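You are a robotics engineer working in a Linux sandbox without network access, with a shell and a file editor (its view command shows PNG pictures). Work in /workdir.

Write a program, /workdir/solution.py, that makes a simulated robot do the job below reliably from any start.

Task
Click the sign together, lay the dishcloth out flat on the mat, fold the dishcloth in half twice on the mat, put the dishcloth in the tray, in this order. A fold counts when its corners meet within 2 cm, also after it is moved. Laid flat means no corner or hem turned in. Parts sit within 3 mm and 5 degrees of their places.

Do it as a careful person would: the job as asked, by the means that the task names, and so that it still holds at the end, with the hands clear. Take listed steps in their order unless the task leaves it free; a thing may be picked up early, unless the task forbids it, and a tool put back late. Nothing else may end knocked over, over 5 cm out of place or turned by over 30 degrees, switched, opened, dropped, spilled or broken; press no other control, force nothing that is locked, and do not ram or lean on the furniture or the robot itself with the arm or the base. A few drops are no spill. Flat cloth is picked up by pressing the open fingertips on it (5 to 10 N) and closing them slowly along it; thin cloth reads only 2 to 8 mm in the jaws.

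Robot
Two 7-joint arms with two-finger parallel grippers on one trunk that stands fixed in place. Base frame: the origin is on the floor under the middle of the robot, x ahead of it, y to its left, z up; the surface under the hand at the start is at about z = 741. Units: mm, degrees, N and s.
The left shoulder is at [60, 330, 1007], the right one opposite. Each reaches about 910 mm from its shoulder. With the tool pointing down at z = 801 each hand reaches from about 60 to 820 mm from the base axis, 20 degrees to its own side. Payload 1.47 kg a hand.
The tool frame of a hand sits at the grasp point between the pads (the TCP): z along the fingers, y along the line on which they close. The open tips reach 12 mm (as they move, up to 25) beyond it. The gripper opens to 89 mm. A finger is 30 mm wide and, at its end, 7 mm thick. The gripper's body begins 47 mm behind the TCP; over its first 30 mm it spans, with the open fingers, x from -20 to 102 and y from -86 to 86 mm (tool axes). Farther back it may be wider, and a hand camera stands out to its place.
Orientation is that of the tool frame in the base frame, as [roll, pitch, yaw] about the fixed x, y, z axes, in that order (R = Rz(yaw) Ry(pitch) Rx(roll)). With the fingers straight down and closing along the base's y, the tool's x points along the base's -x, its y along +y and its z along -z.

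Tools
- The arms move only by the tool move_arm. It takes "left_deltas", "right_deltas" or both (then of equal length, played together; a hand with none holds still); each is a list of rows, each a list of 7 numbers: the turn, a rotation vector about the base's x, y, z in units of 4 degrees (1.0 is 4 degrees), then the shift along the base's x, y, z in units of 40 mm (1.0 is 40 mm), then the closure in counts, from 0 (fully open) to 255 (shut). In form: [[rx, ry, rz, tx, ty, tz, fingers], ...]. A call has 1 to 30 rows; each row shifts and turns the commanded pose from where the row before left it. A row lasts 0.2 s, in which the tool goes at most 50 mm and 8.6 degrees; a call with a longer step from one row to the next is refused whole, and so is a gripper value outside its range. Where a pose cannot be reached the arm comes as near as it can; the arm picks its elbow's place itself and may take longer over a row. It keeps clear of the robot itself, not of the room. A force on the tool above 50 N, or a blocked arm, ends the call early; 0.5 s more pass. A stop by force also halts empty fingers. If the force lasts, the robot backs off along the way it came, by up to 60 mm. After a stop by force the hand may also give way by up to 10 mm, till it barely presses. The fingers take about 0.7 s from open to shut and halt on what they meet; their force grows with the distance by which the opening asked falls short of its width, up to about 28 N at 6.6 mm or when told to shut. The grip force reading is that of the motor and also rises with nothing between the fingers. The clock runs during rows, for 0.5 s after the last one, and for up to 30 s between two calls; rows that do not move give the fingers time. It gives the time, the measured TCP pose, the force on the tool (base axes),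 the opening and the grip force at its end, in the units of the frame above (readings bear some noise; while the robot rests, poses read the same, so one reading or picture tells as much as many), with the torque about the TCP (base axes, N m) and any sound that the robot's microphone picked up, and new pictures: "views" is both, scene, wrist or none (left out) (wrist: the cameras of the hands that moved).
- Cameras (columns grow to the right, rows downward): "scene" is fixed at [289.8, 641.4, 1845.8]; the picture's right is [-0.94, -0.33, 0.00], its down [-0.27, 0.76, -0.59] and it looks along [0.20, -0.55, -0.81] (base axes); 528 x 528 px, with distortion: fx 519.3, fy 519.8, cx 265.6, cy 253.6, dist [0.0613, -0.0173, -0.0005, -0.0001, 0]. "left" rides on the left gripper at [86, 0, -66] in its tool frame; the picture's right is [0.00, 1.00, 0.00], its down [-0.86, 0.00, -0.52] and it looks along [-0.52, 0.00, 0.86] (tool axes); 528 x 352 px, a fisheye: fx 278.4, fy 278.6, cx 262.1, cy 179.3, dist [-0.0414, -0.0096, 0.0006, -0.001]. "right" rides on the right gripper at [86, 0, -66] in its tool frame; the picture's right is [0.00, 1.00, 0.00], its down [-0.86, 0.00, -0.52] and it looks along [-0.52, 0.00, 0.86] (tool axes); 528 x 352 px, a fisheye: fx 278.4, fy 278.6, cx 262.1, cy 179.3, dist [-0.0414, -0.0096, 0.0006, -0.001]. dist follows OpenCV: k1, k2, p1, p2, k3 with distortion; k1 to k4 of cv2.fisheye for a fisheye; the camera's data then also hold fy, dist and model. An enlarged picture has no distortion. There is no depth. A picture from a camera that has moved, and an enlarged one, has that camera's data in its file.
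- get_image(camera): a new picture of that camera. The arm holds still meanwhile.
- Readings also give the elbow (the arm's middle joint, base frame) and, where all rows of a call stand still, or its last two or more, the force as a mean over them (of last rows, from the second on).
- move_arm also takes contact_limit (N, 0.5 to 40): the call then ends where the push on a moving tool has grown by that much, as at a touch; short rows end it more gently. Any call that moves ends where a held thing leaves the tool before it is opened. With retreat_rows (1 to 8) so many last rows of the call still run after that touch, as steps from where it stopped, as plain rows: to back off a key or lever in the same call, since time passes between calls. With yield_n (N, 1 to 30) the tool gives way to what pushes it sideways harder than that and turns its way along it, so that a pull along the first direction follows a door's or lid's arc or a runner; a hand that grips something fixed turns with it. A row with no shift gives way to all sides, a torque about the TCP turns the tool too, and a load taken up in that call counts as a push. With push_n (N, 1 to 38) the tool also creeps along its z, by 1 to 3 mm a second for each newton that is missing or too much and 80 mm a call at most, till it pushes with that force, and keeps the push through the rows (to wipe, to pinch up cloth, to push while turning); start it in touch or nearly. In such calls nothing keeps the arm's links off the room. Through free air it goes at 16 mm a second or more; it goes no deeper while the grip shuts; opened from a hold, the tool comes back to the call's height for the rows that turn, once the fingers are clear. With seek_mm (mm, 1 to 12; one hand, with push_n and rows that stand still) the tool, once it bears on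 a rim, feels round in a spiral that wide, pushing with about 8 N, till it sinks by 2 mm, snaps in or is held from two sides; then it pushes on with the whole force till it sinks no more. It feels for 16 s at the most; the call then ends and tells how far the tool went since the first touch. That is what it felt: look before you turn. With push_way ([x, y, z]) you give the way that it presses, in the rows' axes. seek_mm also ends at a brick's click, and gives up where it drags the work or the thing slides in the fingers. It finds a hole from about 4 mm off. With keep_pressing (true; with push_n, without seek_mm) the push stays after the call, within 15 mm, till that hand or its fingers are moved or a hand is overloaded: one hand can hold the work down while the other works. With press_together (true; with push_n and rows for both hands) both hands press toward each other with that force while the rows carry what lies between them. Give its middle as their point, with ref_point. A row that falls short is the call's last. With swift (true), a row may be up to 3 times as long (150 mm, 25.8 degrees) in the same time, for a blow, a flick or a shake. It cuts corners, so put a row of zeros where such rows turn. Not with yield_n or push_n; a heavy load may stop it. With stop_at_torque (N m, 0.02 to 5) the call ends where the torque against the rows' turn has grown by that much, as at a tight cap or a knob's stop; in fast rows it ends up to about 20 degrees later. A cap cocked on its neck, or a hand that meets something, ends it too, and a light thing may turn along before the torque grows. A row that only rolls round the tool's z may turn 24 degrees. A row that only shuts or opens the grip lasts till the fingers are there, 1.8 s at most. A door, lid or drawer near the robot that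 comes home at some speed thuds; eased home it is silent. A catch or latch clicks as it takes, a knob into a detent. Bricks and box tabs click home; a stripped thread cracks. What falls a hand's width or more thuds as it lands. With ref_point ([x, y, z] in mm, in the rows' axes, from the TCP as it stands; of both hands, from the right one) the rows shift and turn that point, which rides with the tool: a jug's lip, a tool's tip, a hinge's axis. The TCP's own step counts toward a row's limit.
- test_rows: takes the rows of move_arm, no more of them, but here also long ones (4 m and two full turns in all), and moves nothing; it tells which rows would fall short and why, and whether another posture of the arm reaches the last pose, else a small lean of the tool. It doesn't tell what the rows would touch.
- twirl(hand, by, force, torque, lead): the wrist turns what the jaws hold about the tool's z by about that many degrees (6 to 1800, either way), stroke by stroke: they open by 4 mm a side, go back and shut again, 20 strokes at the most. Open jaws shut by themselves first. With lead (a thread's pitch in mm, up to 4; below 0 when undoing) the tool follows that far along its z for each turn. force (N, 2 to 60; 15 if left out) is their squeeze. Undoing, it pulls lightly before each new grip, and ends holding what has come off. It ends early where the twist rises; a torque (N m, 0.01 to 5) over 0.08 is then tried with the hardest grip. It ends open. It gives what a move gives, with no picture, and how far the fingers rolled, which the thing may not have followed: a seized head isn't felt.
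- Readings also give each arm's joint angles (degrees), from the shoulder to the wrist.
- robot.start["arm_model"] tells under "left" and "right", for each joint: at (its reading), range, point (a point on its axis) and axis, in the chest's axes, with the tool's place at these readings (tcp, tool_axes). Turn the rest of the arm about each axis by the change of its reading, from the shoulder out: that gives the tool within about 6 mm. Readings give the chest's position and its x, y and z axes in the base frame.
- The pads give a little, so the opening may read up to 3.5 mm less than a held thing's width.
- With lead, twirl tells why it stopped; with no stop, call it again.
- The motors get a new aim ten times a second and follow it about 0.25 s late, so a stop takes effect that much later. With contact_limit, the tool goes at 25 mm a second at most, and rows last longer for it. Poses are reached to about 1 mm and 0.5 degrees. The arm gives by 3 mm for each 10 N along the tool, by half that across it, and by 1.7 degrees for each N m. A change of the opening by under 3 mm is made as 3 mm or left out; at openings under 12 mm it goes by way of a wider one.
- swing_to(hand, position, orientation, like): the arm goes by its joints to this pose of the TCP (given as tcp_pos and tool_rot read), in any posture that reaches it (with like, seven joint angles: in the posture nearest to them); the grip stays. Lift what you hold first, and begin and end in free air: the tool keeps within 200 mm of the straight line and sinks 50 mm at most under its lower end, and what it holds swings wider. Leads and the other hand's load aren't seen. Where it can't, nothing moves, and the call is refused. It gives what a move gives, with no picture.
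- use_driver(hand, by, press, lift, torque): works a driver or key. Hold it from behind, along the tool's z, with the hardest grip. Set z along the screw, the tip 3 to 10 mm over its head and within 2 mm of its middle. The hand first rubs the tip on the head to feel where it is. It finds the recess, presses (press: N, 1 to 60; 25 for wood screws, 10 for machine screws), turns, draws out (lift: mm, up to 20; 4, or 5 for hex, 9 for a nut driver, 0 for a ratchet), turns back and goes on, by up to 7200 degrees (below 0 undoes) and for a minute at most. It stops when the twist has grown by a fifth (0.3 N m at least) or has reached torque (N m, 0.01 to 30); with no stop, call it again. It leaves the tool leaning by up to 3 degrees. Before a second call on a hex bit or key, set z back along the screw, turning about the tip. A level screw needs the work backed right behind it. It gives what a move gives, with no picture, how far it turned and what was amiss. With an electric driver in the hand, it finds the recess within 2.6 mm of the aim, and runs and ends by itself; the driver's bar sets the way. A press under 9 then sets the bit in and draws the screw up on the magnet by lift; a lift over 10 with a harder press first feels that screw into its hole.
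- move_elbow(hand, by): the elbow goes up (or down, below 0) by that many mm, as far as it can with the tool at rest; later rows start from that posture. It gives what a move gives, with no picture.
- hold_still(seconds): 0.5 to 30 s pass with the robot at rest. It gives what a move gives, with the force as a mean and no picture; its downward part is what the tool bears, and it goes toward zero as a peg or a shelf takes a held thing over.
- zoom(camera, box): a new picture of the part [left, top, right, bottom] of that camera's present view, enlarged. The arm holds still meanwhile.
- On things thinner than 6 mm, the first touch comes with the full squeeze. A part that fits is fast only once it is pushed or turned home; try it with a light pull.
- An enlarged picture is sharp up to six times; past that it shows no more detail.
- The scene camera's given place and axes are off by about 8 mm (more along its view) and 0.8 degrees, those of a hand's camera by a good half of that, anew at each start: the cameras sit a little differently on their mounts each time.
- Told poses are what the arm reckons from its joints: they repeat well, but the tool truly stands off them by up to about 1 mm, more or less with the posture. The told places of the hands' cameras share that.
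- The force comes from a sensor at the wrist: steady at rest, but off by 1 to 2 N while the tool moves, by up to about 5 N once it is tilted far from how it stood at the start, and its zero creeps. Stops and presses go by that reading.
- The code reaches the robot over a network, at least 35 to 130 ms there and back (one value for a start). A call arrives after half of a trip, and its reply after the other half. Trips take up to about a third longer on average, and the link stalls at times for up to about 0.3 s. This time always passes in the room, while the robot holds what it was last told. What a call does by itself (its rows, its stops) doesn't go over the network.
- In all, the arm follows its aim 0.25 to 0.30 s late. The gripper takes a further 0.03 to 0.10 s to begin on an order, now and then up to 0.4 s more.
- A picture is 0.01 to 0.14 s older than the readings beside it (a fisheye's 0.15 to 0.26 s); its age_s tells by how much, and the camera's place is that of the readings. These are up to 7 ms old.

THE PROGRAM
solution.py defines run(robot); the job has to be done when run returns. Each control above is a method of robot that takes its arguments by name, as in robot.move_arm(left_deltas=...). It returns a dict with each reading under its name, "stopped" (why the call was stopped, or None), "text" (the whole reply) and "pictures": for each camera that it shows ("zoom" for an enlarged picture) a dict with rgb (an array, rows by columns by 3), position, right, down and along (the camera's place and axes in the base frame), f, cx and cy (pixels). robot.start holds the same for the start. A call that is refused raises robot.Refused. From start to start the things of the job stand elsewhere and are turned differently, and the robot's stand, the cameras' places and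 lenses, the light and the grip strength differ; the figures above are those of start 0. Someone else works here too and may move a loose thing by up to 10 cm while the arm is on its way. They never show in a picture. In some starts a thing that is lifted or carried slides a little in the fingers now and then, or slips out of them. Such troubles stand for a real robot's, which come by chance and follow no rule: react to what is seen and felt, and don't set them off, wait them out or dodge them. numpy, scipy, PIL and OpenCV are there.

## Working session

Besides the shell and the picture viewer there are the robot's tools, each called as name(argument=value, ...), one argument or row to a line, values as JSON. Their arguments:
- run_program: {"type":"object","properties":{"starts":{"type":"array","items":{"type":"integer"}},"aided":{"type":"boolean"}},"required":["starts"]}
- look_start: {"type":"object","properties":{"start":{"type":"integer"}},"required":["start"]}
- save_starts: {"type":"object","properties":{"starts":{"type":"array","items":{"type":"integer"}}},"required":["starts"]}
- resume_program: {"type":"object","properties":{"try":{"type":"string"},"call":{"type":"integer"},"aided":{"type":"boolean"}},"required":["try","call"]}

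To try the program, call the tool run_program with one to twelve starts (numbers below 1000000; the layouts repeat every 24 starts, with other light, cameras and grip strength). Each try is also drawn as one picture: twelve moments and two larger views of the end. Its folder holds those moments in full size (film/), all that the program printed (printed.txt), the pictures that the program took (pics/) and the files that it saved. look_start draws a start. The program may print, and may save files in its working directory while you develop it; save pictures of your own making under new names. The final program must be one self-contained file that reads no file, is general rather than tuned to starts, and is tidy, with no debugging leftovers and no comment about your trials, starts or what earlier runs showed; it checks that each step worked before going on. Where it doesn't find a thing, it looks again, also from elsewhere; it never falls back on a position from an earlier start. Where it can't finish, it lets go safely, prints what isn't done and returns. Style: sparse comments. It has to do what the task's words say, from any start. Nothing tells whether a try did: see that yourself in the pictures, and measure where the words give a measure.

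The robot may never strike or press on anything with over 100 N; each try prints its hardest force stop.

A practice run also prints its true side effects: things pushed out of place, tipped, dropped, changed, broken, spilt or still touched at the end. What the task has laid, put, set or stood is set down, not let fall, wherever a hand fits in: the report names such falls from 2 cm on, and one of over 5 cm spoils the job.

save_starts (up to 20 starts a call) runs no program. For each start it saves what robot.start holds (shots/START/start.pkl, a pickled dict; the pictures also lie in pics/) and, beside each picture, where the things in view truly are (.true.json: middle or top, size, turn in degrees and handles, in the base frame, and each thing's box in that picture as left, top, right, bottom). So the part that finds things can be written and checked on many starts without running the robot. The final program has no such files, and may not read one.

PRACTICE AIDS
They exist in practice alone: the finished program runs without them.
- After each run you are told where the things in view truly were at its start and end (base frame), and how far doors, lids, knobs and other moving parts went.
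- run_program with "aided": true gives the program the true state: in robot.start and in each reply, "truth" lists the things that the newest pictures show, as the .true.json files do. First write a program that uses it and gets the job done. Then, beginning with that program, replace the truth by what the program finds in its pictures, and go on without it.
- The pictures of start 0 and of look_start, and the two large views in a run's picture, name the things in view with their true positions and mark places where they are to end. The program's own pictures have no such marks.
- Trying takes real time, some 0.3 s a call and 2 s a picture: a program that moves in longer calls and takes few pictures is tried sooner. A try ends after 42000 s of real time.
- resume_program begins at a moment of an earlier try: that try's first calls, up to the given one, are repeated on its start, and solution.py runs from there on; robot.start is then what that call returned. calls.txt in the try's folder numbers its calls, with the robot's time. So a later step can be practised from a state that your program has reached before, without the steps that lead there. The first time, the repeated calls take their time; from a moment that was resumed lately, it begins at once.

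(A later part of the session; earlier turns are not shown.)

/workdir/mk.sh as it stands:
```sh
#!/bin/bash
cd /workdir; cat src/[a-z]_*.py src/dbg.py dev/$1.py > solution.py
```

View /workdir/tmp/a.png

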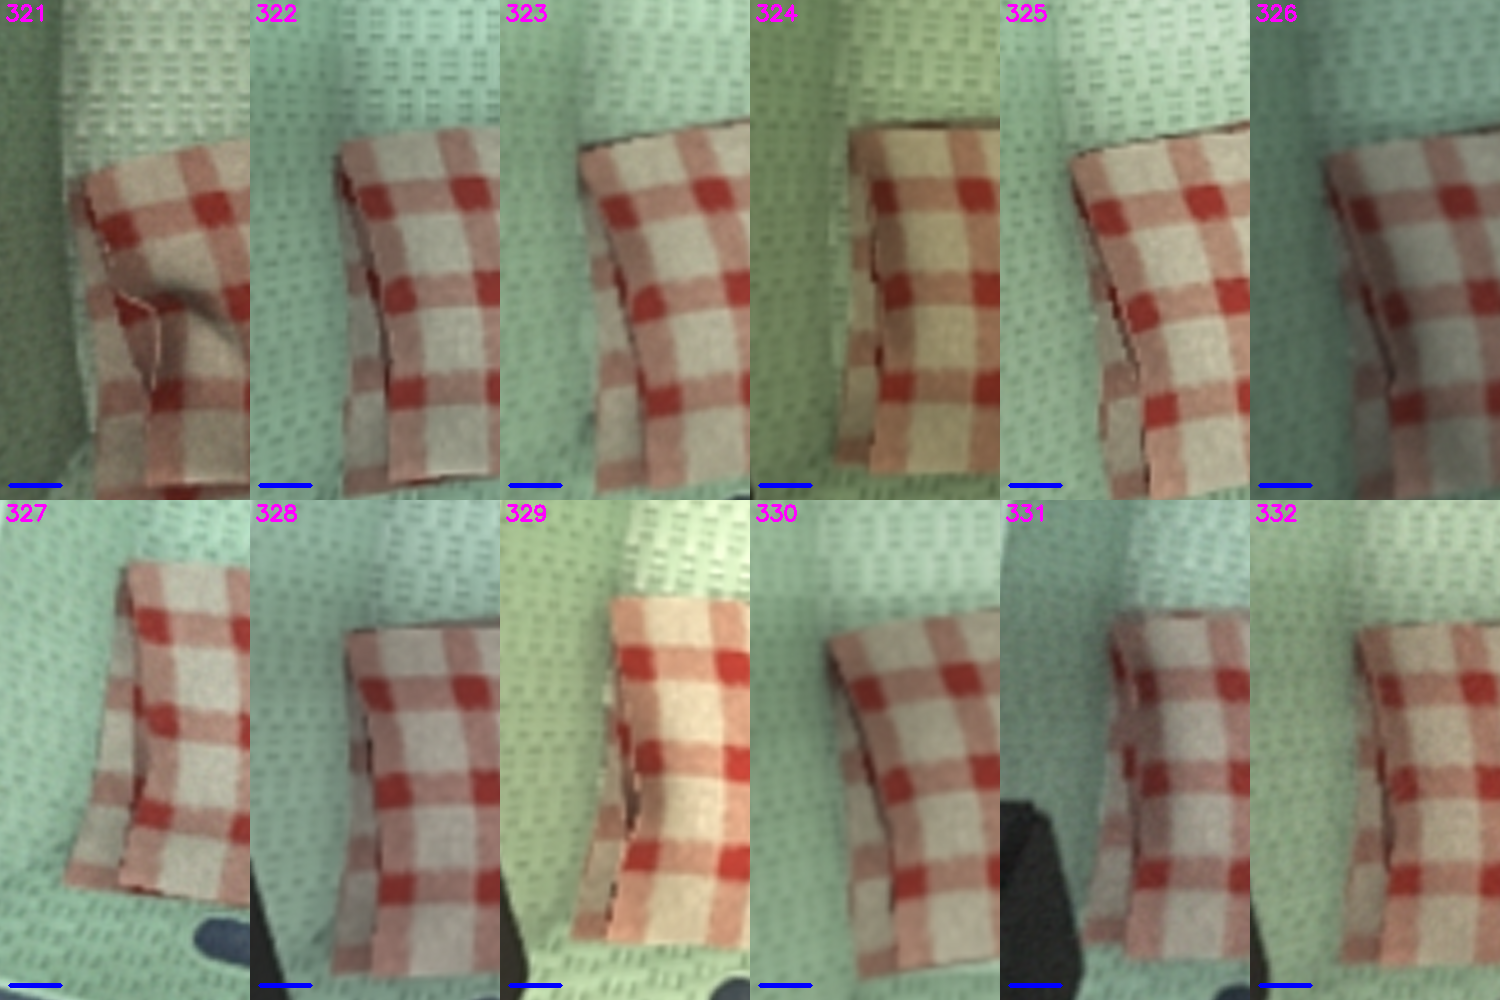

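View /workdir/tmp/b.png

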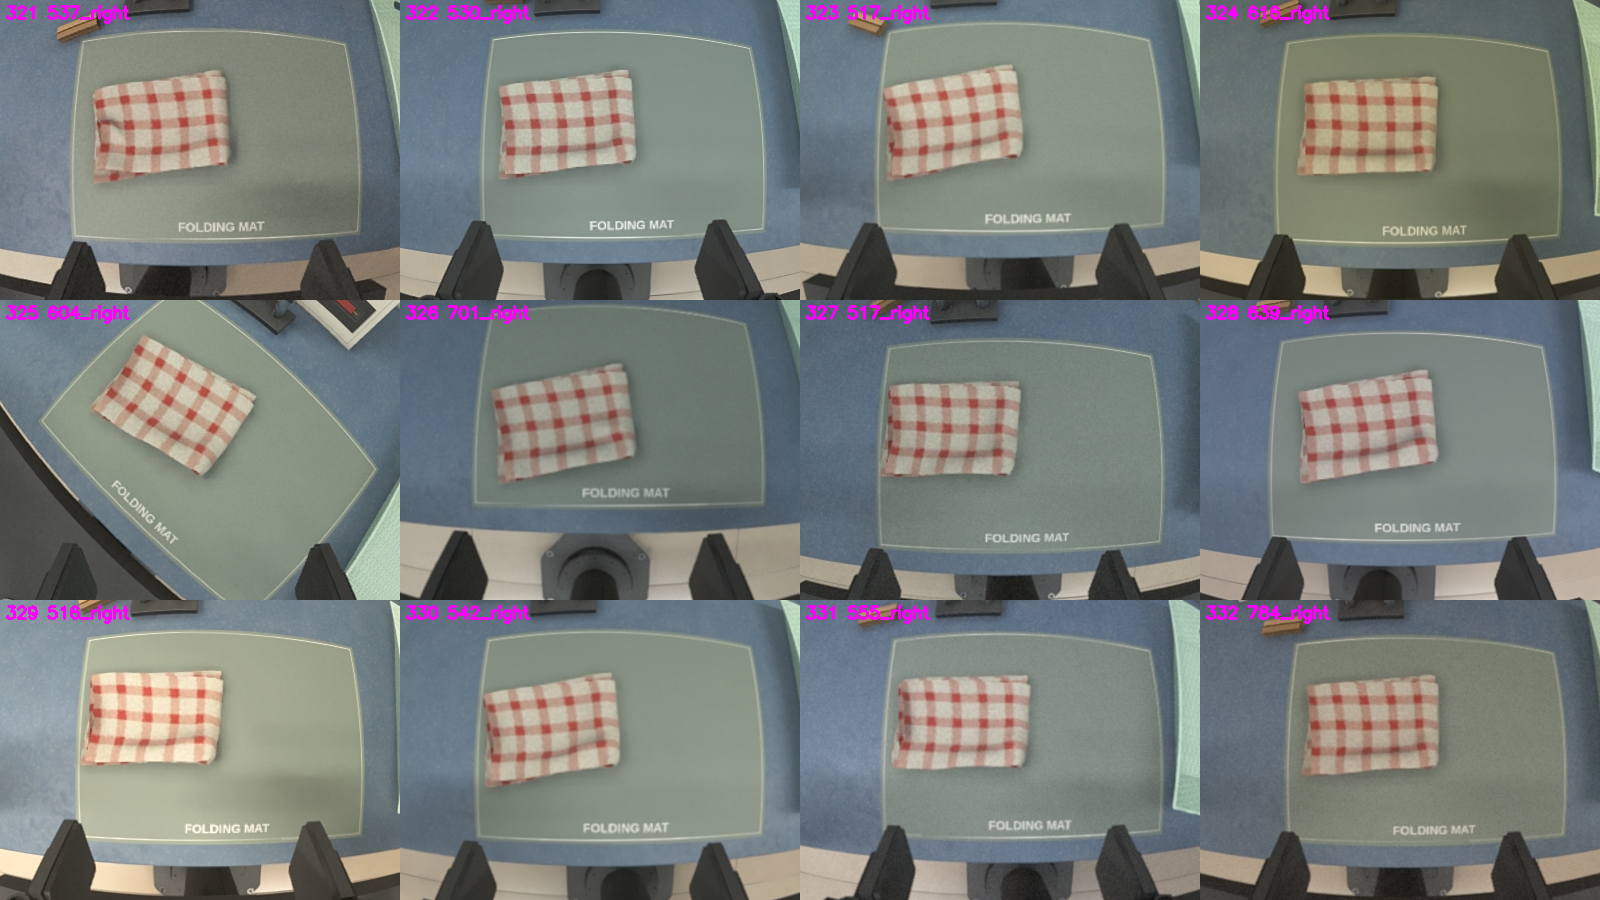

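View /workdir/tmp/c.png

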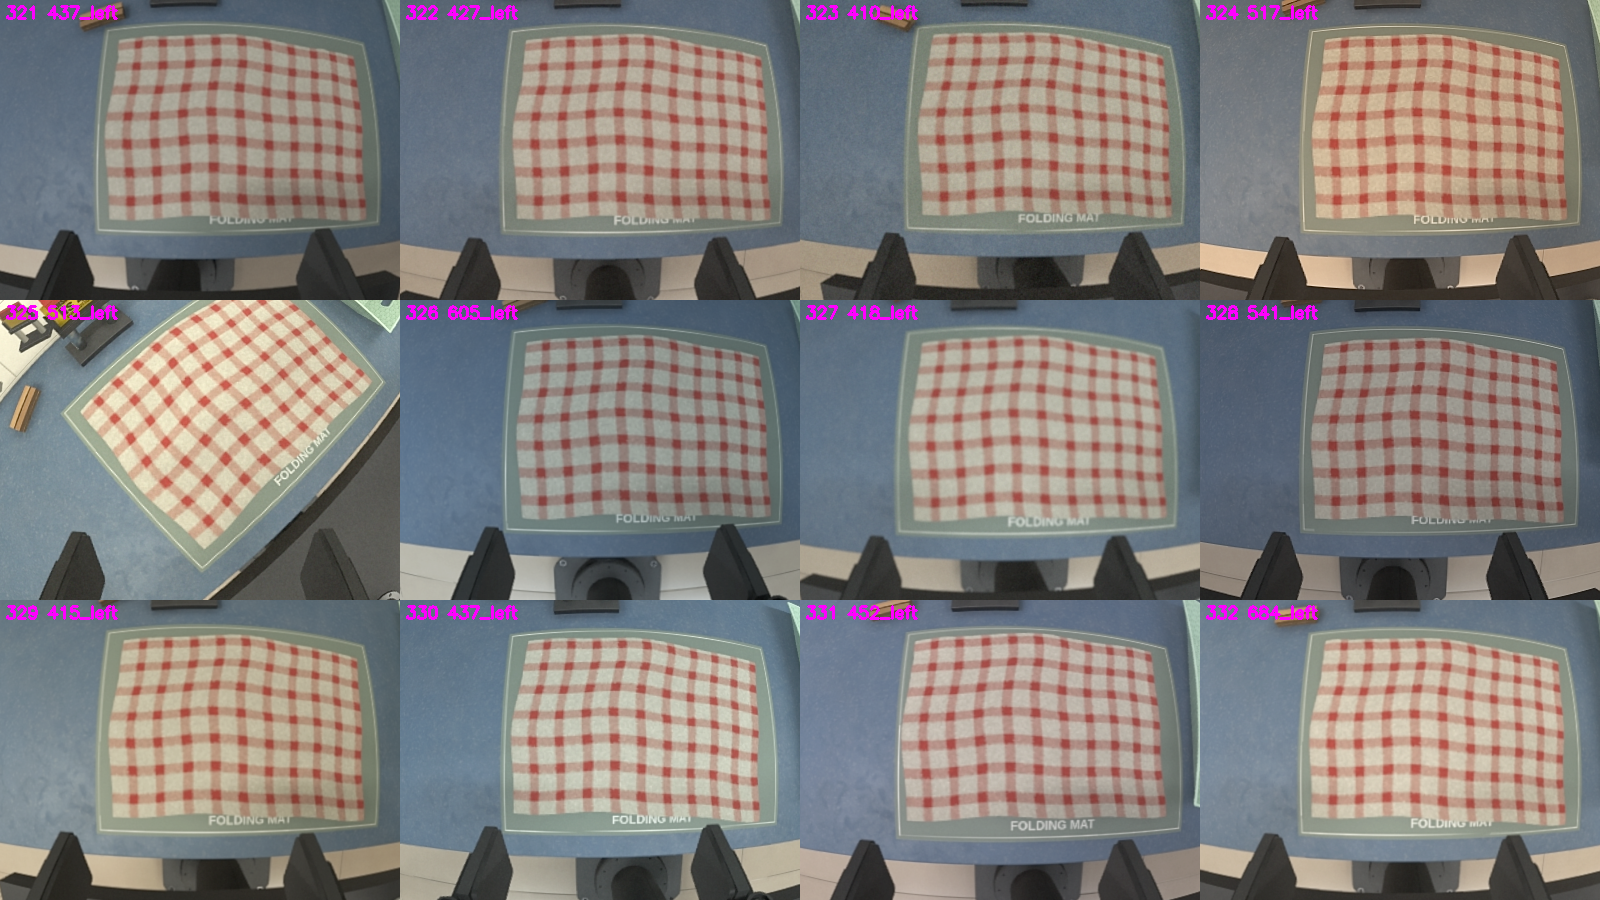

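```bash
cd /workdir; ls runs/223_start331 | head; cat runs/223_start331/printed.txt; cat src/g_sign.py | grep -v '#dbg'
```

```text
calls.txt
film
film.png
pics
printed.txt
solution.py
Done.


# ---------------------------------------------------------------- handling the parts

SEATS = ((Post, Foot, (32, 0, 14)), (Post, Foot, (-32, 0, 14)), (Frame, Foot, (0, 0, 74)),
         (Card, Frame, (0, 0, 17)), (Clip, Card, (0, 0, 50)))
SEARCH = ((0, 0), (0, 1), (0, -1), (1.3, 0), (-1.3, 0), (0, 2), (0, -2), (0, 3.1), (0, -3.1), (0, 4.2), (0, -4.2))


def locate(rig, kind):
    """A loose part of this kind; if one is missing the table is searched again, and from under the cloth."""
    searched = []
    for shift in (0, 60, -60, None):
        loose = sorted((part for part in rig.all(kind) if not part.host), key=lambda part: part.fumbled)
        if any(part.touches_cloth for part in loose[:1]) and kind is not Card:
            uncover(rig)
        for part in loose:
            if not (part.confirmed or inspect(rig, part)):
                rig.parts.remove(part)
                rig.strayed = True
        if len(rig.all(kind)) == dict(KIT)[kind]:
            if loose[0].touches_cloth and kind is not Card and not rig.uncovered:
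                return locate(rig, kind)
            return loose[0]
        if shift is None:
            raise Hopeless(f"the {kind.__name__.lower()} was not found")
        if shift == 60 or not (shift or rig.strayed):
            uncover(rig)
        rig.doubted, views = [], list(look_over(rig, shift))
        take_stock(rig, views, [kind])
        if len(rig.all(kind)) < dict(KIT)[kind] and rig.strayed:
            hunt(rig, kind, views, searched)


def look_again(hand, part):
    """Measures a part from the place where the hand waits to take it."""
    part.confirmed, part.fumbled, hand.rig.fumbles = False, part.fumbled + 1, hand.rig.fumbles + 1
    if settle_on(hand.rig, part, [hand.eye.zoom(part.centre, 130)], 4) < max(0.3, 0.82 - 0.2 * hand.rig.fumbles):
        raise Failed(f"the {part.name} has been moved")


def take_hold(hand, part, width, hold, back=Z):
    """Counts the part as held if the fingers have shut to its width; if not they open and draw back."""
    if not -4.5 < hand.width - width < 2.5 or hand.width < 0.3:
        hand.grip(opening_for(width))
        hand.move(hand.aim_p + back * HOVER)
        part.missed += 1
        raise Failed(f"the {part.name} was not gripped")
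    R = hand.R @ hold[1].T
    part.place(hand.p - R @ hold[0], R, holder=hand)
    hand.held, hand.squeezed, hand.rig.fumbles = part, float(hand.width), 0


def pick(hand, part, grip):
    p, R = compose(part.pose, grip.take)
    hand.other.park()
    hand.grip(opening_for(grip.width))
    hand.go(p + grip.back * HOVER, R)
    look_again(hand, part)
    p, R = compose(part.pose, grip.take)
    hand.move(p + grip.back * 35, R, rest=1)
    hand.play(hand.line(p, step=5), contact_limit=5)
    if (hand.p - p) @ grip.back < 3:
        hand.grip(0)
    take_hold(hand, part, grip.width, grip.hold, grip.back)
    hand.move(hand.aim_p + grip.back * 18, step=4)
    hand.move(hand.aim_p + grip.back * (HOVER - 18), step=12)


def hand_over(card, give, take, goal, grip):
    """One hand pinches the flat card by its ends, with a corner of each fingertip, and holds it out for the other to take by its faces."""
    giver, taker, (p, R) = give.hand, take.hand, give.track[0]
    pinched = card.R.T @ (p - card.p), card.R.T @ R
    taker.park()
    taker.grip(opening_for(grip.width))
    giver.grip(89)
    giver.go(p + lead(R) * 60, R, give.posture)
    look_again(giver, card)
    (low, R), *track = carrying(card, pinched, goal)
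    giver.home_in(low + Z * 5, R)
    giver.play([(None, None, None)] * 8, push_n=8, push_way=DOWN)
    giver.play([(None, None, w) for w in (85, 81, 77, 73, 0, 0, 0, 0)], push_n=8, push_way=DOWN)
    take_hold(giver, card, 84, pinched)
    try:
        together([giver], [[(p, R, None) for p, R in track]])
        p, R = take.track[0]
        taker.go(p + lead(R) * 60, R, take.posture)
        still_held(giver)
        measure(giver.rig, card, [giver.eye.zoom(card.centre, 130)], (0.5, 1, 3), (8, 1, 1), axes=card.R)
        p, R = compose(card.pose, grip.hold)
        taker.move(p + lead(R) * 35, R)
        taker.move(p, step=6, rest=1)
        taker.grip(0)
        take_hold(taker, card, grip.width, grip.hold, -R[:, 2])
    except Failed:
        if giver.held:
            still_held(giver)
            giver.play(giver.line(at(giver.aim_p, low[2]), step=5), contact_limit=2.5)
            let_go(giver, (at(card.p, MAT), card.R))
        raise
    giver.held = None
    giver.grip(89)
    giver.move(giver.aim_p - giver.aim_R[:, 2] * 80, step=10)
    giver.park()
    taker.play(taker.line(taker.aim_p + Z * 90, step=12))


def lose(hand, part, how):
    """Gives a part up as fallen from where it last was."""
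    part.fallen, part.confirmed, hand.rig.strayed = True, False, True
    part.place(at(part.p, TABLE), turn(Z, hand.outward(part.p) + 90))
    raise Failed(f"the {part.name} {how}")


def still_held(hand):
    if hand.width < hand.squeezed - min(2, hand.squeezed / 2):
        part, hand.held = hand.held, None
        lose(hand, part, "slipped out of the fingers")


def tool_for(hand, pose):
    """The pose of the tool that brings the held part to this pose."""
    p, R = hand.held.local
    return pose[0] - pose[1] @ R.T @ p, pose[1] @ R.T


def let_go(hand, pose, host=None):
    hand.grip(opening_for(hand.squeezed))
    part, hand.held = hand.held, None
    part.place(*pose, host=host)
    top = max(piece[:, 2].max() for piece in part.pieces())
    hand.move(at(hand.aim_p, max(hand.aim_p[2] + HOVER, top + 40)), step=12)


def set_down(hand, pose):
    p, R = tool_for(hand, pose)
    hand.go(p + Z * HOVER, R)
    still_held(hand)
    part = hand.held
    if not hand.play(hand.line(p + Z * 14, step=5), contact_limit=5):
        hand.play(hand.line(p - Z * 3, step=3), contact_limit=2.5)
    part.confirmed, part.fumbled = abs(hand.p[2] - p[2]) < 4 and type(part) is Post, 0
    let_go(hand, pose)


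def watch(hand, point):
    """Brings the other camera to look at the point along this hand's closing line; returns the cameras that see it."""
    watcher = hand.other
    watcher.grip(89)
    spots = watcher.eye.vantages(point, watcher.outward(point) + np.arange(-60, 61, 20), (50, 65, 78), (270, 340), 8)
    arm = hand.body(hand.q[None], hand.width)[0]
    arm = arm[arm[:, 3] > 10]

    def drawback(spot):
        camera = spot[0] + spot[1] @ watcher.eye.place
        line = np.linspace(camera, point, 12)[:-1, None]
        gap = (norm(line - arm[:, :3]) - arm[:, 3]).min()
        return (spot[3] + 12 * (1 - abs(unit(point - camera) @ hand.R[:, 1])) + max(0, 30 - gap) / 4
                + max(0, 45 - watcher.room(spot[2][None], 89)[0]) / 4)

    for spot in sorted(spots, key=drawback)[:3]:
        try:
            watcher.go(*spot[:3])
            return [hand.eye, watcher.eye.agreeing_with(hand.eye)]
        except Failed:
            continue
    return [hand.eye]


def find_in_fingers(hand, views):
    """Measures the held part, which may have slid or turned between the pads; returns the share of its outline that is seen."""
    part, (p, R), fits = hand.held, hand.held.pose, []
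    for twist, slid in itertools.product((0, 10, -10, 22, -22, 34, -34), (0, 8, 16)):
        if fits and fits[0][0] > 0.93 or abs(twist) > 10 and max(fits, key=lambda way: way[0])[0] > 0.6:
            break
        spin = turn(hand.R[:, 1], twist)
        part.place(hand.p + spin @ (p - hand.p) - Z * slid, spin @ R, hand)
        fits.append((measure(hand.rig, part, views, (4, 0.5, 4), (0.3, 4, 0.3), axes=hand.R) + 0.08 * (not fits), part.pose))
    support, pose = max(fits, key=lambda way: way[0])
    part.place(*(pose if support > 0.45 else (p, R)), hand)
    return support


def sight_in(hand, eyes, foot, host):
    """Measures the held part and the sign with both cameras; along the sign the watching one alone compares the two."""
    rig, part = hand.rig, hand.held
    near = [eye.zoom(part.centre, 140) for eye in eyes]
    if find_in_fingers(hand, near) <= 0.45:
        raise Failed(f"the {part.name} is not seen in the fingers")
    whole = [eye.zoom((foot.centre + host.centre) / 2, 170 + host.p[2] - TABLE) for eye in eyes]
    if settle_on(rig, foot, whole, 6) < (0.35 if foot.confirmed else 0.5):
        raise Failed("the foot has been moved")
    if host is not foot:
        measure(rig, host, [eye.zoom(host.centre, 140) for eye in eyes], (0, 0.7, 0.7), (0.7, 0.3, 0.5), (3, 2, 1, 0.6), host.R)
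    if type(part) in (Card, Clip):
        for thing, views in ((part, near), (foot, whole)):
            measure(rig, thing, views[-1:], (2, 0, 0), (0, 0, 0), (3, 2, 1, 0.6), foot.R)


def has_slid(hand, eyes):
    """Measures the held part again; tells whether it has come to sit differently in the fingers."""
    part, (p, R) = hand.held, hand.held.pose
    still_held(hand)
    support = find_in_fingers(hand, [eye.zoom(part.centre, 140) for eye in eyes])
    if support > 0.7 and (abs(part.p[2] - p[2]) > 2.5 or norm(turn_between(R, part.R)) > 3):
        return True
    part.place(p, R, hand)
    return False


def jaws_part(hand, zero):
    """Whether the clip sinks under a firm push, as it does only with the card's edge right between its jaws."""
    level = hand.p[2] - 3
    bear_down(hand, zero, 24, level - 1)
    return hand.p[2] < level


def feel_in(hand, eyes, pose, axes):
    """Lowers the held part at places around its seat till it enters; returns the force before that, or None if the part has slid."""
    rig, part, clicks, zero = hand.rig, hand.held, hand.rig.clicks, hand.force
    (p, R), stops, resists = tool_for(hand, pose), [], part.resists
    if hand.play(hand.line(p + Z * (part.travel + 5), step=2.5), contact_limit=4):
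        if rig.clicks > clicks:
            return zero
        if has_slid(hand, eyes):
            return None
        raise Failed(f"the {part.name} meets something above its seat")
    for along, across in SEARCH[:7 if type(part) is Card else None]:
        hand.home_in(p + axes @ (along, across, 0) + Z * (part.travel + 5), R)
        zero = hand.force
        hand.play(hand.line(hand.aim_p - Z * (part.travel + 6), step=2), contact_limit=3)
        if hand.p[2] > p[2] + resists and rig.clicks == clicks:
            bear_down(hand, zero, 6, p[2])
        if rig.clicks > clicks or hand.p[2] < p[2] + resists and (type(part) is not Clip or jaws_part(hand, zero)):
            return zero
        stops.append(hand.p[2] - p[2])
        resists = part.resists + max(0, np.median(stops) - part.travel - 2) * (len(stops) > 1)
        if len(stops) % 3 == 2 and has_slid(hand, eyes):
            return None
    raise Failed(f"the {part.name} does not go in")


def click_in(hand, foot, host, seat):
    """Fits the held part into its seat, which is given in the host's frame."""
    rig, part = hand.rig, hand.held
    p, R = tool_for(hand, compose(host.pose, seat))
    hand.other.park()
    hand.go(p + Z * HOVER, R)
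    still_held(hand)
    eyes = watch(hand, (part.centre + compose(host.pose, seat)[0]) / 2)
    sight_in(hand, eyes, foot, host)
    pose, clicks = compose(host.pose, seat), rig.clicks
    p, R = tool_for(hand, pose)
    hand.move(p + Z * HOVER, R)
    for _ in range(3):
        if (zero := feel_in(hand, eyes, pose, host.R)) is not None:
            break
    else:
        raise Failed(f"the {part.name} keeps sliding in the fingers")
    home = rig.clicks > clicks or bear_down(hand, zero, part.takes, tool_for(hand, pose)[0][2] - 5)
    let_go(hand, pose, host)
    if not home:
        press_home(rig, part)


def bear_down(hand, zero, limit, lowest):
    """Pushes straight down till a click is heard or the limit is reached, then eases off; tells whether it got so far.

    Under load the arm gives outward and pitches, which would jam the part; each step takes that back.
    """
    p, R, aim_R, clicks = hand.p, hand.R, hand.aim_R, hand.rig.clicks
    way = -Z - 0.27 * heading(hand.outward(p))
    for _ in range(20):
        sideways = at(0.3 * (hand.force - zero) + (p - hand.p) * (0.3 if hand.held else 1), 0)
        step = (hand.aim_p + min(3.5, limit / 3) * way + sideways, R @ hand.R.T @ hand.aim_R, None)
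        stopped = hand.play([step, (None, None, None)])
        home = hand.rig.clicks > clicks or (hand.force - zero)[2] > limit
        if home or stopped or hand.p[2] < lowest:
            break
    hand.play(hand.line(hand.p, aim_R, rows=4))
    return home


def press_home(rig, part):
    """Presses on the part with the shut fingertips, or their lower edge where the tool leans; tells whether it is felt to be home."""
    top, lift, ways = part.p + part.R[:, 2] * part.crown, Z * (part.height - part.crown + 30), []
    tilts = np.repeat((0, 15, 30), 4)
    tools = np.array([tool(bearing(part.R[:, 0]) + spin, tilt) for spin, tilt in zip(itertools.cycle((0, 90, 180, 270)), tilts)])
    places = top - tools[:, :, 2] * tip(0) + tools[:, :, 0] * 14 * (tilts > 0)[:, None]
    for hand in rig.hands:
        q, strain = hand.chain.postures(places, tools)
        strain = np.maximum(strain, hand.chain.solve(places + lift, tools, q, relax=0)[1])
        cost = strain + tilts / 5 + 100 * (hand.room(q, 0, [other for other in rig.parts if other.host], alone=True) < 5)
        cost += 50 * (part.crown < part.height) * (np.abs(tools[:, :, 0] @ part.R[:, 0]) > 0.5) * (tilts > 0)
        ways.append((cost.min(), hand, places[cost.argmin()], tools[cost.argmin()]))
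    _, hand, p, R = min(ways, key=lambda way: way[0])
    hand.other.park()
    hand.grip(0)
    hand.go(p + lift, R)
    hand.home_in(p + Z * 14, R)
    zero = hand.force
    hand.play(hand.line(hand.aim_p - Z * 17, step=3), contact_limit=3)
    home = bear_down(hand, zero, 38, p[2] - 6) and hand.p[2] < p[2] + 1.5
    hand.move(p + lift)
    return home


def proudness(rig, part):
    """How far a fitted part stands above its seat; None if it is not seen there."""
    foot = rig.all(Foot)[0]
    seat, place = part.local, foot.local
    hands = sorted(rig.hands, key=lambda hand: norm(part.p - hand.chain.shoulder))
    for hand in hands:
        spots = hand.eye.vantages(part.centre, hand.outward(part.p) + np.arange(-40, 41, 20), (50, 65), (260,), alone=True)
        for spot in sorted(spots, key=lambda spot: spot[3] + 6 * abs(spot[1][:, 0] @ foot.R[:, 0]) - 4 * spot[1][2, 2])[:1]:
            hand.other.park()
            hand.grip(89)
            hand.go(*spot[:3])
            views = [hand.eye.zoom((part.centre + foot.centre) / 2, 150 + part.p[2] - TABLE)]
            rig.parts.remove(part)
            if settle_on(rig, foot, views, 4) < 0.6:
                settle_on(rig, foot, views, 8)
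            rig.parts.append(part)
            support = measure(rig, part, views, (1.5, 0.5, 5), (0.5, 1.5, 0.5), axes=part.R)
            proud, part.local, foot.local = part.local[0][2] - seat[0][2], seat, place
            if support > 0.5:
                return proud
    return None


def back_off(rig):
    """Takes both hands up and away from whatever they are close to."""
    for hand in rig.hands:
        hand.aim_p, hand.aim_R = hand.p, hand.R
        if hand.held is None and hand.opening < 20:
            hand.grip(45)
        if hand.room(hand.q[None], hand.width, alone=True)[0] < 25:
            hand.play(hand.line(hand.p + Z * 60, step=12))


def free_spot(rig):
    spots = np.array([rig.mat[0] + (dx, dy, 0) for dx in (0, -70, 60) for dy in (-40, -130, 40)])
    return spots[np.minimum(rig.clearance(np.c_[spots, np.zeros(len(spots))][:, None], floor=False), 130).argmax()]


def make_sure(rig, part):
    """Looks at a fitted part and presses it home if it stands proud; tells whether it is seen in its seat."""
    for attempt in range(3):
        proud = proudness(rig, part)
        if proud is None or proud < 2:
            return proud is not None
        if press_home(rig, part) and attempt:
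            return True
    raise Hopeless(f"the {part.name} does not go home")


def make_room(rig, part):
    """Slides the tray a little, and only once, away from a part that has got under its rim."""
    tray = rig.tray
    if rig.tray_shifted or tray.distance(part.centre) > 20:
        raise Failed(f"no hand can get at the {part.name}")
    local = (tray.centre - part.centre) @ tray.R
    axis = (np.abs(local) - tray.half)[:2].argmax()
    way = np.linspace(at(tray.centre, 0), at(tray.centre + tray.R[:, axis] * np.sign(local[axis]) * 36, 0), 8)
    stance = easiest(pressings(rig.right, way, [(0, 0, 0)]))
    rig.tray_shifted = True
    slide([stance])
    see_tray(rig)


def fetch(rig, part, seat):
    """Gets the part into a hand and returns the pose in which that hand can seat it, or else takes a step toward that."""
    seats, spot = [(seat[0], seat[1] @ turn(Z, spin)) for spin in part.spins], free_spot(rig)
    if way := part.missed < 2 and plan(rig, part, seats, spot):
        hand, grip, pose, final = way
        pick(hand, part, grip)
        return pose if final else set_down(hand, pose)
    if way := part.missed < 2 and type(part) is Card and part.flat and plan_hand_over(rig, part, seats, spot):
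        hand_over(part, *way[:-1])
        return way[-1]
    part.confirmed, part.missed = False, 0
    for foot in rig.all(Foot):
        if norm(part.centre - foot.p) < 200:
            inspect(rig, foot)
    stance = way_out(rig, part, spot)
    if not stance:
        return make_room(rig, part)
    slide([stance], 10)
    before = part.pose
    part.place(part.p + stance.track[-1][0] - stance.track[0][0], part.R)
    if not inspect(rig, part):
        part.place(*before)
    return None


def look_on_sign(rig, part, p, R):
    """Looks for a part that has fallen at its seat; it may have dropped in or, if it is the card, stick there askew."""
    kind = type(part)
    expected = [kind(p + Z * up, R) for up in (0, part.travel / 2, part.travel)]
    askew = [R @ turn(Y, twist) for twist in (32, -32) if kind is Card]
    rig.parts.remove(part)
    if not examine(rig, kind, expected[0].centre, expected + [kind(expected[1].centre - A[:, 2] * part.height / 2, A) for A in askew]):
        rig.parts.append(part)


def dropped_in(rig, kind, host, seat):
    """Presses home a loose part that is known to sit in its seat; tells whether there was one."""
    for part in rig.all(kind):
        if part.confirmed and not (part.host or part.holder) and part.sits_in(*compose(host.pose, seat)):
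            part.place(*compose(host.pose, seat), host=host)
            felt = press_home(rig, part)
            if not (make_sure(rig, part) or felt):
                lose(rig.right, part, "is not in its place")
            return True
    return False


def mount(rig, kind, host, place):
    """Gets one part into its place on the host, picking up from wherever a failed attempt has left off."""
    foot, seat, troubles = rig.all(Foot)[0], (np.array(place, float), np.eye(3)), 0
    foot.confirmed = False
    for _ in range(18):
        hand = next((hand for hand in rig.hands if hand.held), None)
        try:
            for part in rig.all(kind):
                if part.host and norm(part.local[0] - place) < 10:
                    if make_sure(rig, part):
                        return
                    lose(rig.right, part, "is not in its place")
                fallen, part.fallen = part.fallen, False
                if fallen and norm((part.p - compose(host.pose, seat)[0])[:2]) < 30:
                    look_on_sign(rig, part, *compose(host.pose, seat))
            if hand:
                still_held(hand)
                if not inspect(rig, foot) or troubles % (4 if kind is Card else 2) == 0:
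                    put_aside(hand)
                    if not (foot.confirmed or inspect(rig, foot)):
                        raise Failed("the foot was not found")
                    continue
            else:
                part = locate(rig, kind)
                if dropped_in(rig, kind, host, seat):
                    return
                pose = fetch(rig, part, compose(host.pose, seat))
                if not pose:
                    continue
                hand, seat = part.holder, (seat[0], host.R.T @ pose[1])
            click_in(hand, foot, host, seat)
        except Failed as why:
            print(f"Trying again: {why}.")
            troubles += 1
            back_off(rig)
    raise Hopeless(f"the {kind.__name__.lower()} could not be fitted")


def put_aside(hand):
    """Sets the held part down on the mat in the way that suits the arm best."""
    part = hand.held
    rests = part.rests(free_spot(hand.rig)) or Part.rests(part, free_spot(hand.rig))
    rests += [(p, R @ turn(Z, spin)) for p, R in rests for spin in part.spins if type(part) is Post]
    rests, lifts = zip(*[((p + Z * lift, R), lift) for p, R in rests for lift in (0, 5, 10)])
    hold = (-part.local[1].T @ part.local[0], part.local[1].T)
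    hand.held = None
    cost = effort(hand, [Grip(hold, hold, hand.squeezed, True, 0)], rests, part)[0] + np.multiply(lifts, 5)
    hand.held = part
    if not np.isfinite(cost.min()):
        raise Failed(f"the {part.name} cannot be set down")
    hand.other.park()
    set_down(hand, rests[cost.argmin()])


def build_sign(rig):
    for kind, host, place in SEATS:
        mount(rig, kind, next(part for part in rig.all(host) if host is Foot or part.host), place)
```

```bash
cd /workdir; cat dev/e70.py; ./mk.sh e70; python3 - <<'E'
L=[l.split() for l in open('/workdir/runs/223_start331/calls.txt')]
t=[float(l[1]) for l in L]
print(' '.join('%s:%s%.1f'%(l[0],l[3][0],b-a) for l,a,b in zip(L[1:],t,t[1:]) if l[3] in('move_arm',) and 60<int(l[0])<400))
E
```

```text
119:m2.1 124:m2.0 125:m2.0 126:m1.3 127:m1.6 128:m1.2 140:m0.9 141:m3.4 142:m1.2 143:m1.2 144:m2.4 145:m0.9 146:m1.0 147:m1.0 148:m1.0 149:m1.0 150:m1.0 151:m1.3 152:m1.0 153:m1.8 156:m1.2 162:m1.4 167:m1.2 168:m2.2 169:m1.6 170:m1.5 171:m1.2 175:m2.2 176:m2.0 177:m1.0 178:m1.6 179:m3.2 185:m1.2 186:m2.0 187:m1.4 188:m1.6 189:m1.1 199:m1.2 200:m3.3 201:m1.2 202:m1.2 203:m2.4 204:m0.9 205:m1.0 206:m1.0 207:m1.4 208:m1.0 209:m1.8 218:m1.8 224:m2.0 225:m2.0 226:m1.6 227:m1.6 228:m1.1 232:m1.2 240:m1.8 241:m3.4 242:m1.1 243:m1.2 244:m1.6 245:m1.0 246:m1.0 247:m1.0 248:m0.9 249:m1.0 250:m1.0 251:m1.0 252:m1.4 253:m1.0 254:m0.9 255:m1.0 256:m1.0 257:m1.0 258:m1.0 259:m1.0 260:m1.0 261:m1.0 262:m0.9 263:m1.1 264:m1.4 265:m1.0 266:m2.0 269:m1.6 271:m2.4 272:m1.2 273:m1.7 274:m1.0 275:m1.0 276:m1.0 277:m1.0 278:m0.9 279:m1.0 280:m1.0 281:m1.0 282:m1.0 283:m1.0 284:m1.3 285:m1.4 286:m1.4 292:m1.8 298:m1.2 299:m2.0 300:m1.8 301:m1.5 302:m1.2 315:m1.8 316:m1.1 317:m1.2 318:m1.2 319:m5.2 320:m1.0 321:m0.9 322:m1.0 323:m1.4 324:m1.2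 325:m1.6 328:m1.1 334:m1.4 338:m1.3 339:m1.9 340:m1.4 341:m1.7 342:m1.2 355:m1.7 356:m3.4 357:m1.2 358:m2.2 359:m0.9 360:m1.0 361:m1.0 362:m1.0 363:m1.0 364:m1.0 365:m1.3 366:m1.0 367:m1.0 368:m1.0 369:m1.0 370:m0.9 371:m1.0 372:m1.0 373:m1.0 374:m1.0 375:m1.3 376:m1.0 377:m1.6 380:m1.1 394:m4.3 396:m1.1 398:m1.6 399:m1.6
```

run_program(
  starts=[331],
  aided=true,
)

```text
start 331: the program ran to its end; ended at 794 s after 514 calls; force stops 0; side effects: none; picture: runs/224_start331/film.png
truly, at the start (base frame, mm): card frame middle [669.0, -75.0, 768.0], turned -85.0 degrees; offer card middle [709.0, 313.0, 778.0], turned -87.0 degrees; header clip middle [718.0, 443.0, 755.0], turned -23.0 degrees; sign post middle [704.0, 47.0, 749.0], turned 46.0 degrees; sign post middle [780.0, -97.0, 749.0], turned -25.0 degrees; dishcloth middle [473.0, 459.0, 740.0], its own corners [[259.0, 562.0, 708.0], [298.0, 286.0, 741.0], [694.0, 361.0, 741.0], [638.0, 637.0, 741.0]], 100% lying open; mat top [490.0, 50.0, 741.0], turned -90.0 degrees; show tray top [551.0, -321.0, 744.0], turned -99.0 degrees; tray middle [551.0, -321.0, 771.0], turned -99.0 degrees; card block middle [707.0, 313.0, 750.0], turned -87.0 degrees
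truly, at the end (base frame, mm): card frame middle [715.0, 150.0, 842.0], turned -90.0 degrees; offer card middle [716.0, 150.0, 860.0], turned -91.0 degrees; header clip middle [717.0, 151.0, 895.0], turned -91.0 degrees; sign post middle [715.0, 182.0, 790.0], turned -176.0 degrees; sign post middle [715.0, 118.0, 790.0], turned 160.0 degrees; dishcloth middle [475.0, -310.0, 751.0], its own corners [[532.0, -214.0, 761.0], [531.0, -212.0, 753.0], [536.0, -210.0, 752.0], [538.0, -213.0, 747.0]], 27% lying open; mat top [490.0, 50.0, 741.0], turned -90.0 degrees; show tray top [551.0, -321.0, 744.0], turned -99.0 degrees; tray middle [551.0, -321.0, 771.0], turned -99.0 degrees
Done.
```

```bash
cd /workdir; cat > solution.py <<'E'
def run(robot):
    print(robot.start.get("stopped"))
    print({k: v for k, v in robot.start.items() if k.endswith(("tcp_pos", "ft_force", "tool_rot", "width", "torque"))})
E
```

```text
(no output)
```

resume_program(
  try="223_start331",
  call=263,
  aided=true,
)

```text
start 331: the program ran to its end; ended at 388 s after 0 calls; force stops 1, the hardest at 50 N; side effects: price frame is still touched; picture: runs/225_start331/film.png
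truly, at the start (base frame, mm): card frame middle [669.0, -75.0, 768.0], turned -85.0 degrees; offer card middle [709.0, 313.0, 778.0], turned -87.0 degrees; header clip middle [718.0, 443.0, 755.0], turned -23.0 degrees; sign post middle [704.0, 47.0, 749.0], turned 46.0 degrees; sign post middle [780.0, -97.0, 749.0], turned -25.0 degrees; dishcloth middle [473.0, 459.0, 740.0], its own corners [[259.0, 562.0, 708.0], [298.0, 286.0, 741.0], [694.0, 361.0, 741.0], [638.0, 637.0, 741.0]], 100% lying open; mat top [490.0, 50.0, 741.0], turned -90.0 degrees; show tray top [551.0, -321.0, 744.0], turned -99.0 degrees; tray middle [551.0, -321.0, 771.0], turned -99.0 degrees; card block middle [707.0, 313.0, 750.0], turned -87.0 degrees
truly, at the end (base frame, mm): card frame middle [714.0, 150.0, 842.0], turned -91.0 degrees; offer card middle [709.0, 313.0, 778.0], turned -87.0 degrees; header clip middle [718.0, 443.0, 755.0], turned -23.0 degrees; sign post middle [715.0, 182.0, 790.0], turned 180.0 degrees; sign post middle [714.0, 118.0, 790.0], turned -161.0 degrees; dishcloth middle [473.0, 459.0, 740.0], its own corners [[259.0, 562.0, 708.0], [298.0, 286.0, 741.0], [694.0, 361.0, 741.0], [638.0, 637.0, 741.0]], 100% lying open; mat top [490.0, 50.0, 741.0], turned -90.0 degrees; show tray top [551.0, -321.0, 744.0], turned -99.0 degrees; sign foot middle [715.0, 150.0, 752.0], turned -90.0 degrees; card block middle [707.0, 313.0, 750.0], turned -87.0 degrees; leaflet middle [909.0, 150.0, 873.0], turned -90.0 degrees; tray middle [551.0, -321.0, 771.0], turned -99.0 degrees
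stopped in row 2 (left hand): the force on the tool passed its limit at 50 N (the readings are from after the stop); the commanded pose is now the measured one
{'left_tcp_pos': [714.0, 154.5, 838.2], 'left_tool_rot': [-179.7, -20.1, -90.7], 'left_ft_force': [0.6, -0.5, 0.3], 'left_wrist_torque': [0.01, -0.03, 0.06], 'left_gripper_width': 20.0, 'right_tcp_pos': [547.7, 101.4, 912.0], 'right_tool_rot': [-179.3, -77.7, 15.4], 'right_ft_force': [-0.2, -1.4, -1.3], 'right_wrist_torque': [0.1, -0.19, 0.19], 'right_gripper_width': 88.8}
```

```bash
cd /workdir; cp tmp/final_213.py solution.py; grep -n -E "takes|travel|resists|crown" src/d_parts.py src/c_fit.py; grep -n "#dbg" src/g_sign.py | cut -c1-200
```

```text
src/d_parts.py:28:    travel, resists, takes, slack, leeway = 11, 6, 37, 0, (2.2, 2.5, 3, 6)
src/d_parts.py:50:    crown = height
src/d_parts.py:175:    crown, levels, lies = 17, (0.28, 0.6), [(np.eye(3), 0), (turn(X, 90), 0.15)]
src/d_parts.py:182:    solid, travel, resists, takes = [block((-42, 42), (-0.8, 0.8), (0, 60))], 39, 22, 10
src/d_parts.py:201:    solid, travel, resists, takes, leeway = [block((-34.8, 34.8), (-5.9, 5.9), (0, 29.7))], 10, 9.5, 29, (2.5, 4, 8, 10)
205:    dbg('slid?', round(support, 2), (part.p - p).round(1), turn_between(R, part.R).round(1))  #dbg
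233:        dbg(part.name, along, across, 'left', hand.p - p, hand.force)  #dbg
236:            dbg('  pushed', hand.p - p, hand.force)  #dbg
280:        dbg2('     ', (hand.p - p).round(1), (hand.force - zero).round(1), stopped or '', 'snap' if 'snap' in hand.rig.reading['text'] else '')  #dbg
307:    dbg('press left', hand.p - p, hand.side, round(np.degrees(np.arccos(min(1, -R[2, 2])))))  #dbg
309:    dbg2('pressed', hand.p - p)  #dbg
332:            dbg('check', part.name, round(support, 2), round(proud, 1))  #dbg
383:        dbg('PLAN', part.name, hand.side, final)  #dbg
387:        dbg('HANDOVER', way[0].hand.side, way[0].cost, way[1].cost, fmt(way[2][0]), fmt(way[2][1][:, 2] * 100), fmt(way[0].track[0][1].T * 100))  #dbg
397:    dbg('DRAG', part.name, stance.hand.side, stance.cost, fmt(part.centre), fmt(stance.track[-1][0] - stance.track[0][0]), fmt(stance.track[0][1] * 100))  #dbg
```

```bash
cd /workdir; cmp solution.py tmp/final_213.py && echo same; grep -n -E "open\(|pickle|truth|dbg|CFG|imwrite|/workdir|^import|^from" solution.py; grep -n "#" solution.py | grep -v "# -----" | cut -c1-200
```

```text
same
2:import collections
3:import contextlib
4:import copy
5:import functools
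6:import itertools
7:import re
9:import cv2
10:import numpy as np
11:from scipy.optimize import least_squares
12:from scipy.spatial.transform import Rotation
917:# Ranges of log R/G, log B/G and log G, each less the table's own.
2454:    overrun = np.interp(hand.width, (4.3, 5, 6.2, 8, 9), (9, 4, 0, 0, 8))  # a thin pleat or a bunched end unrolls farther
```

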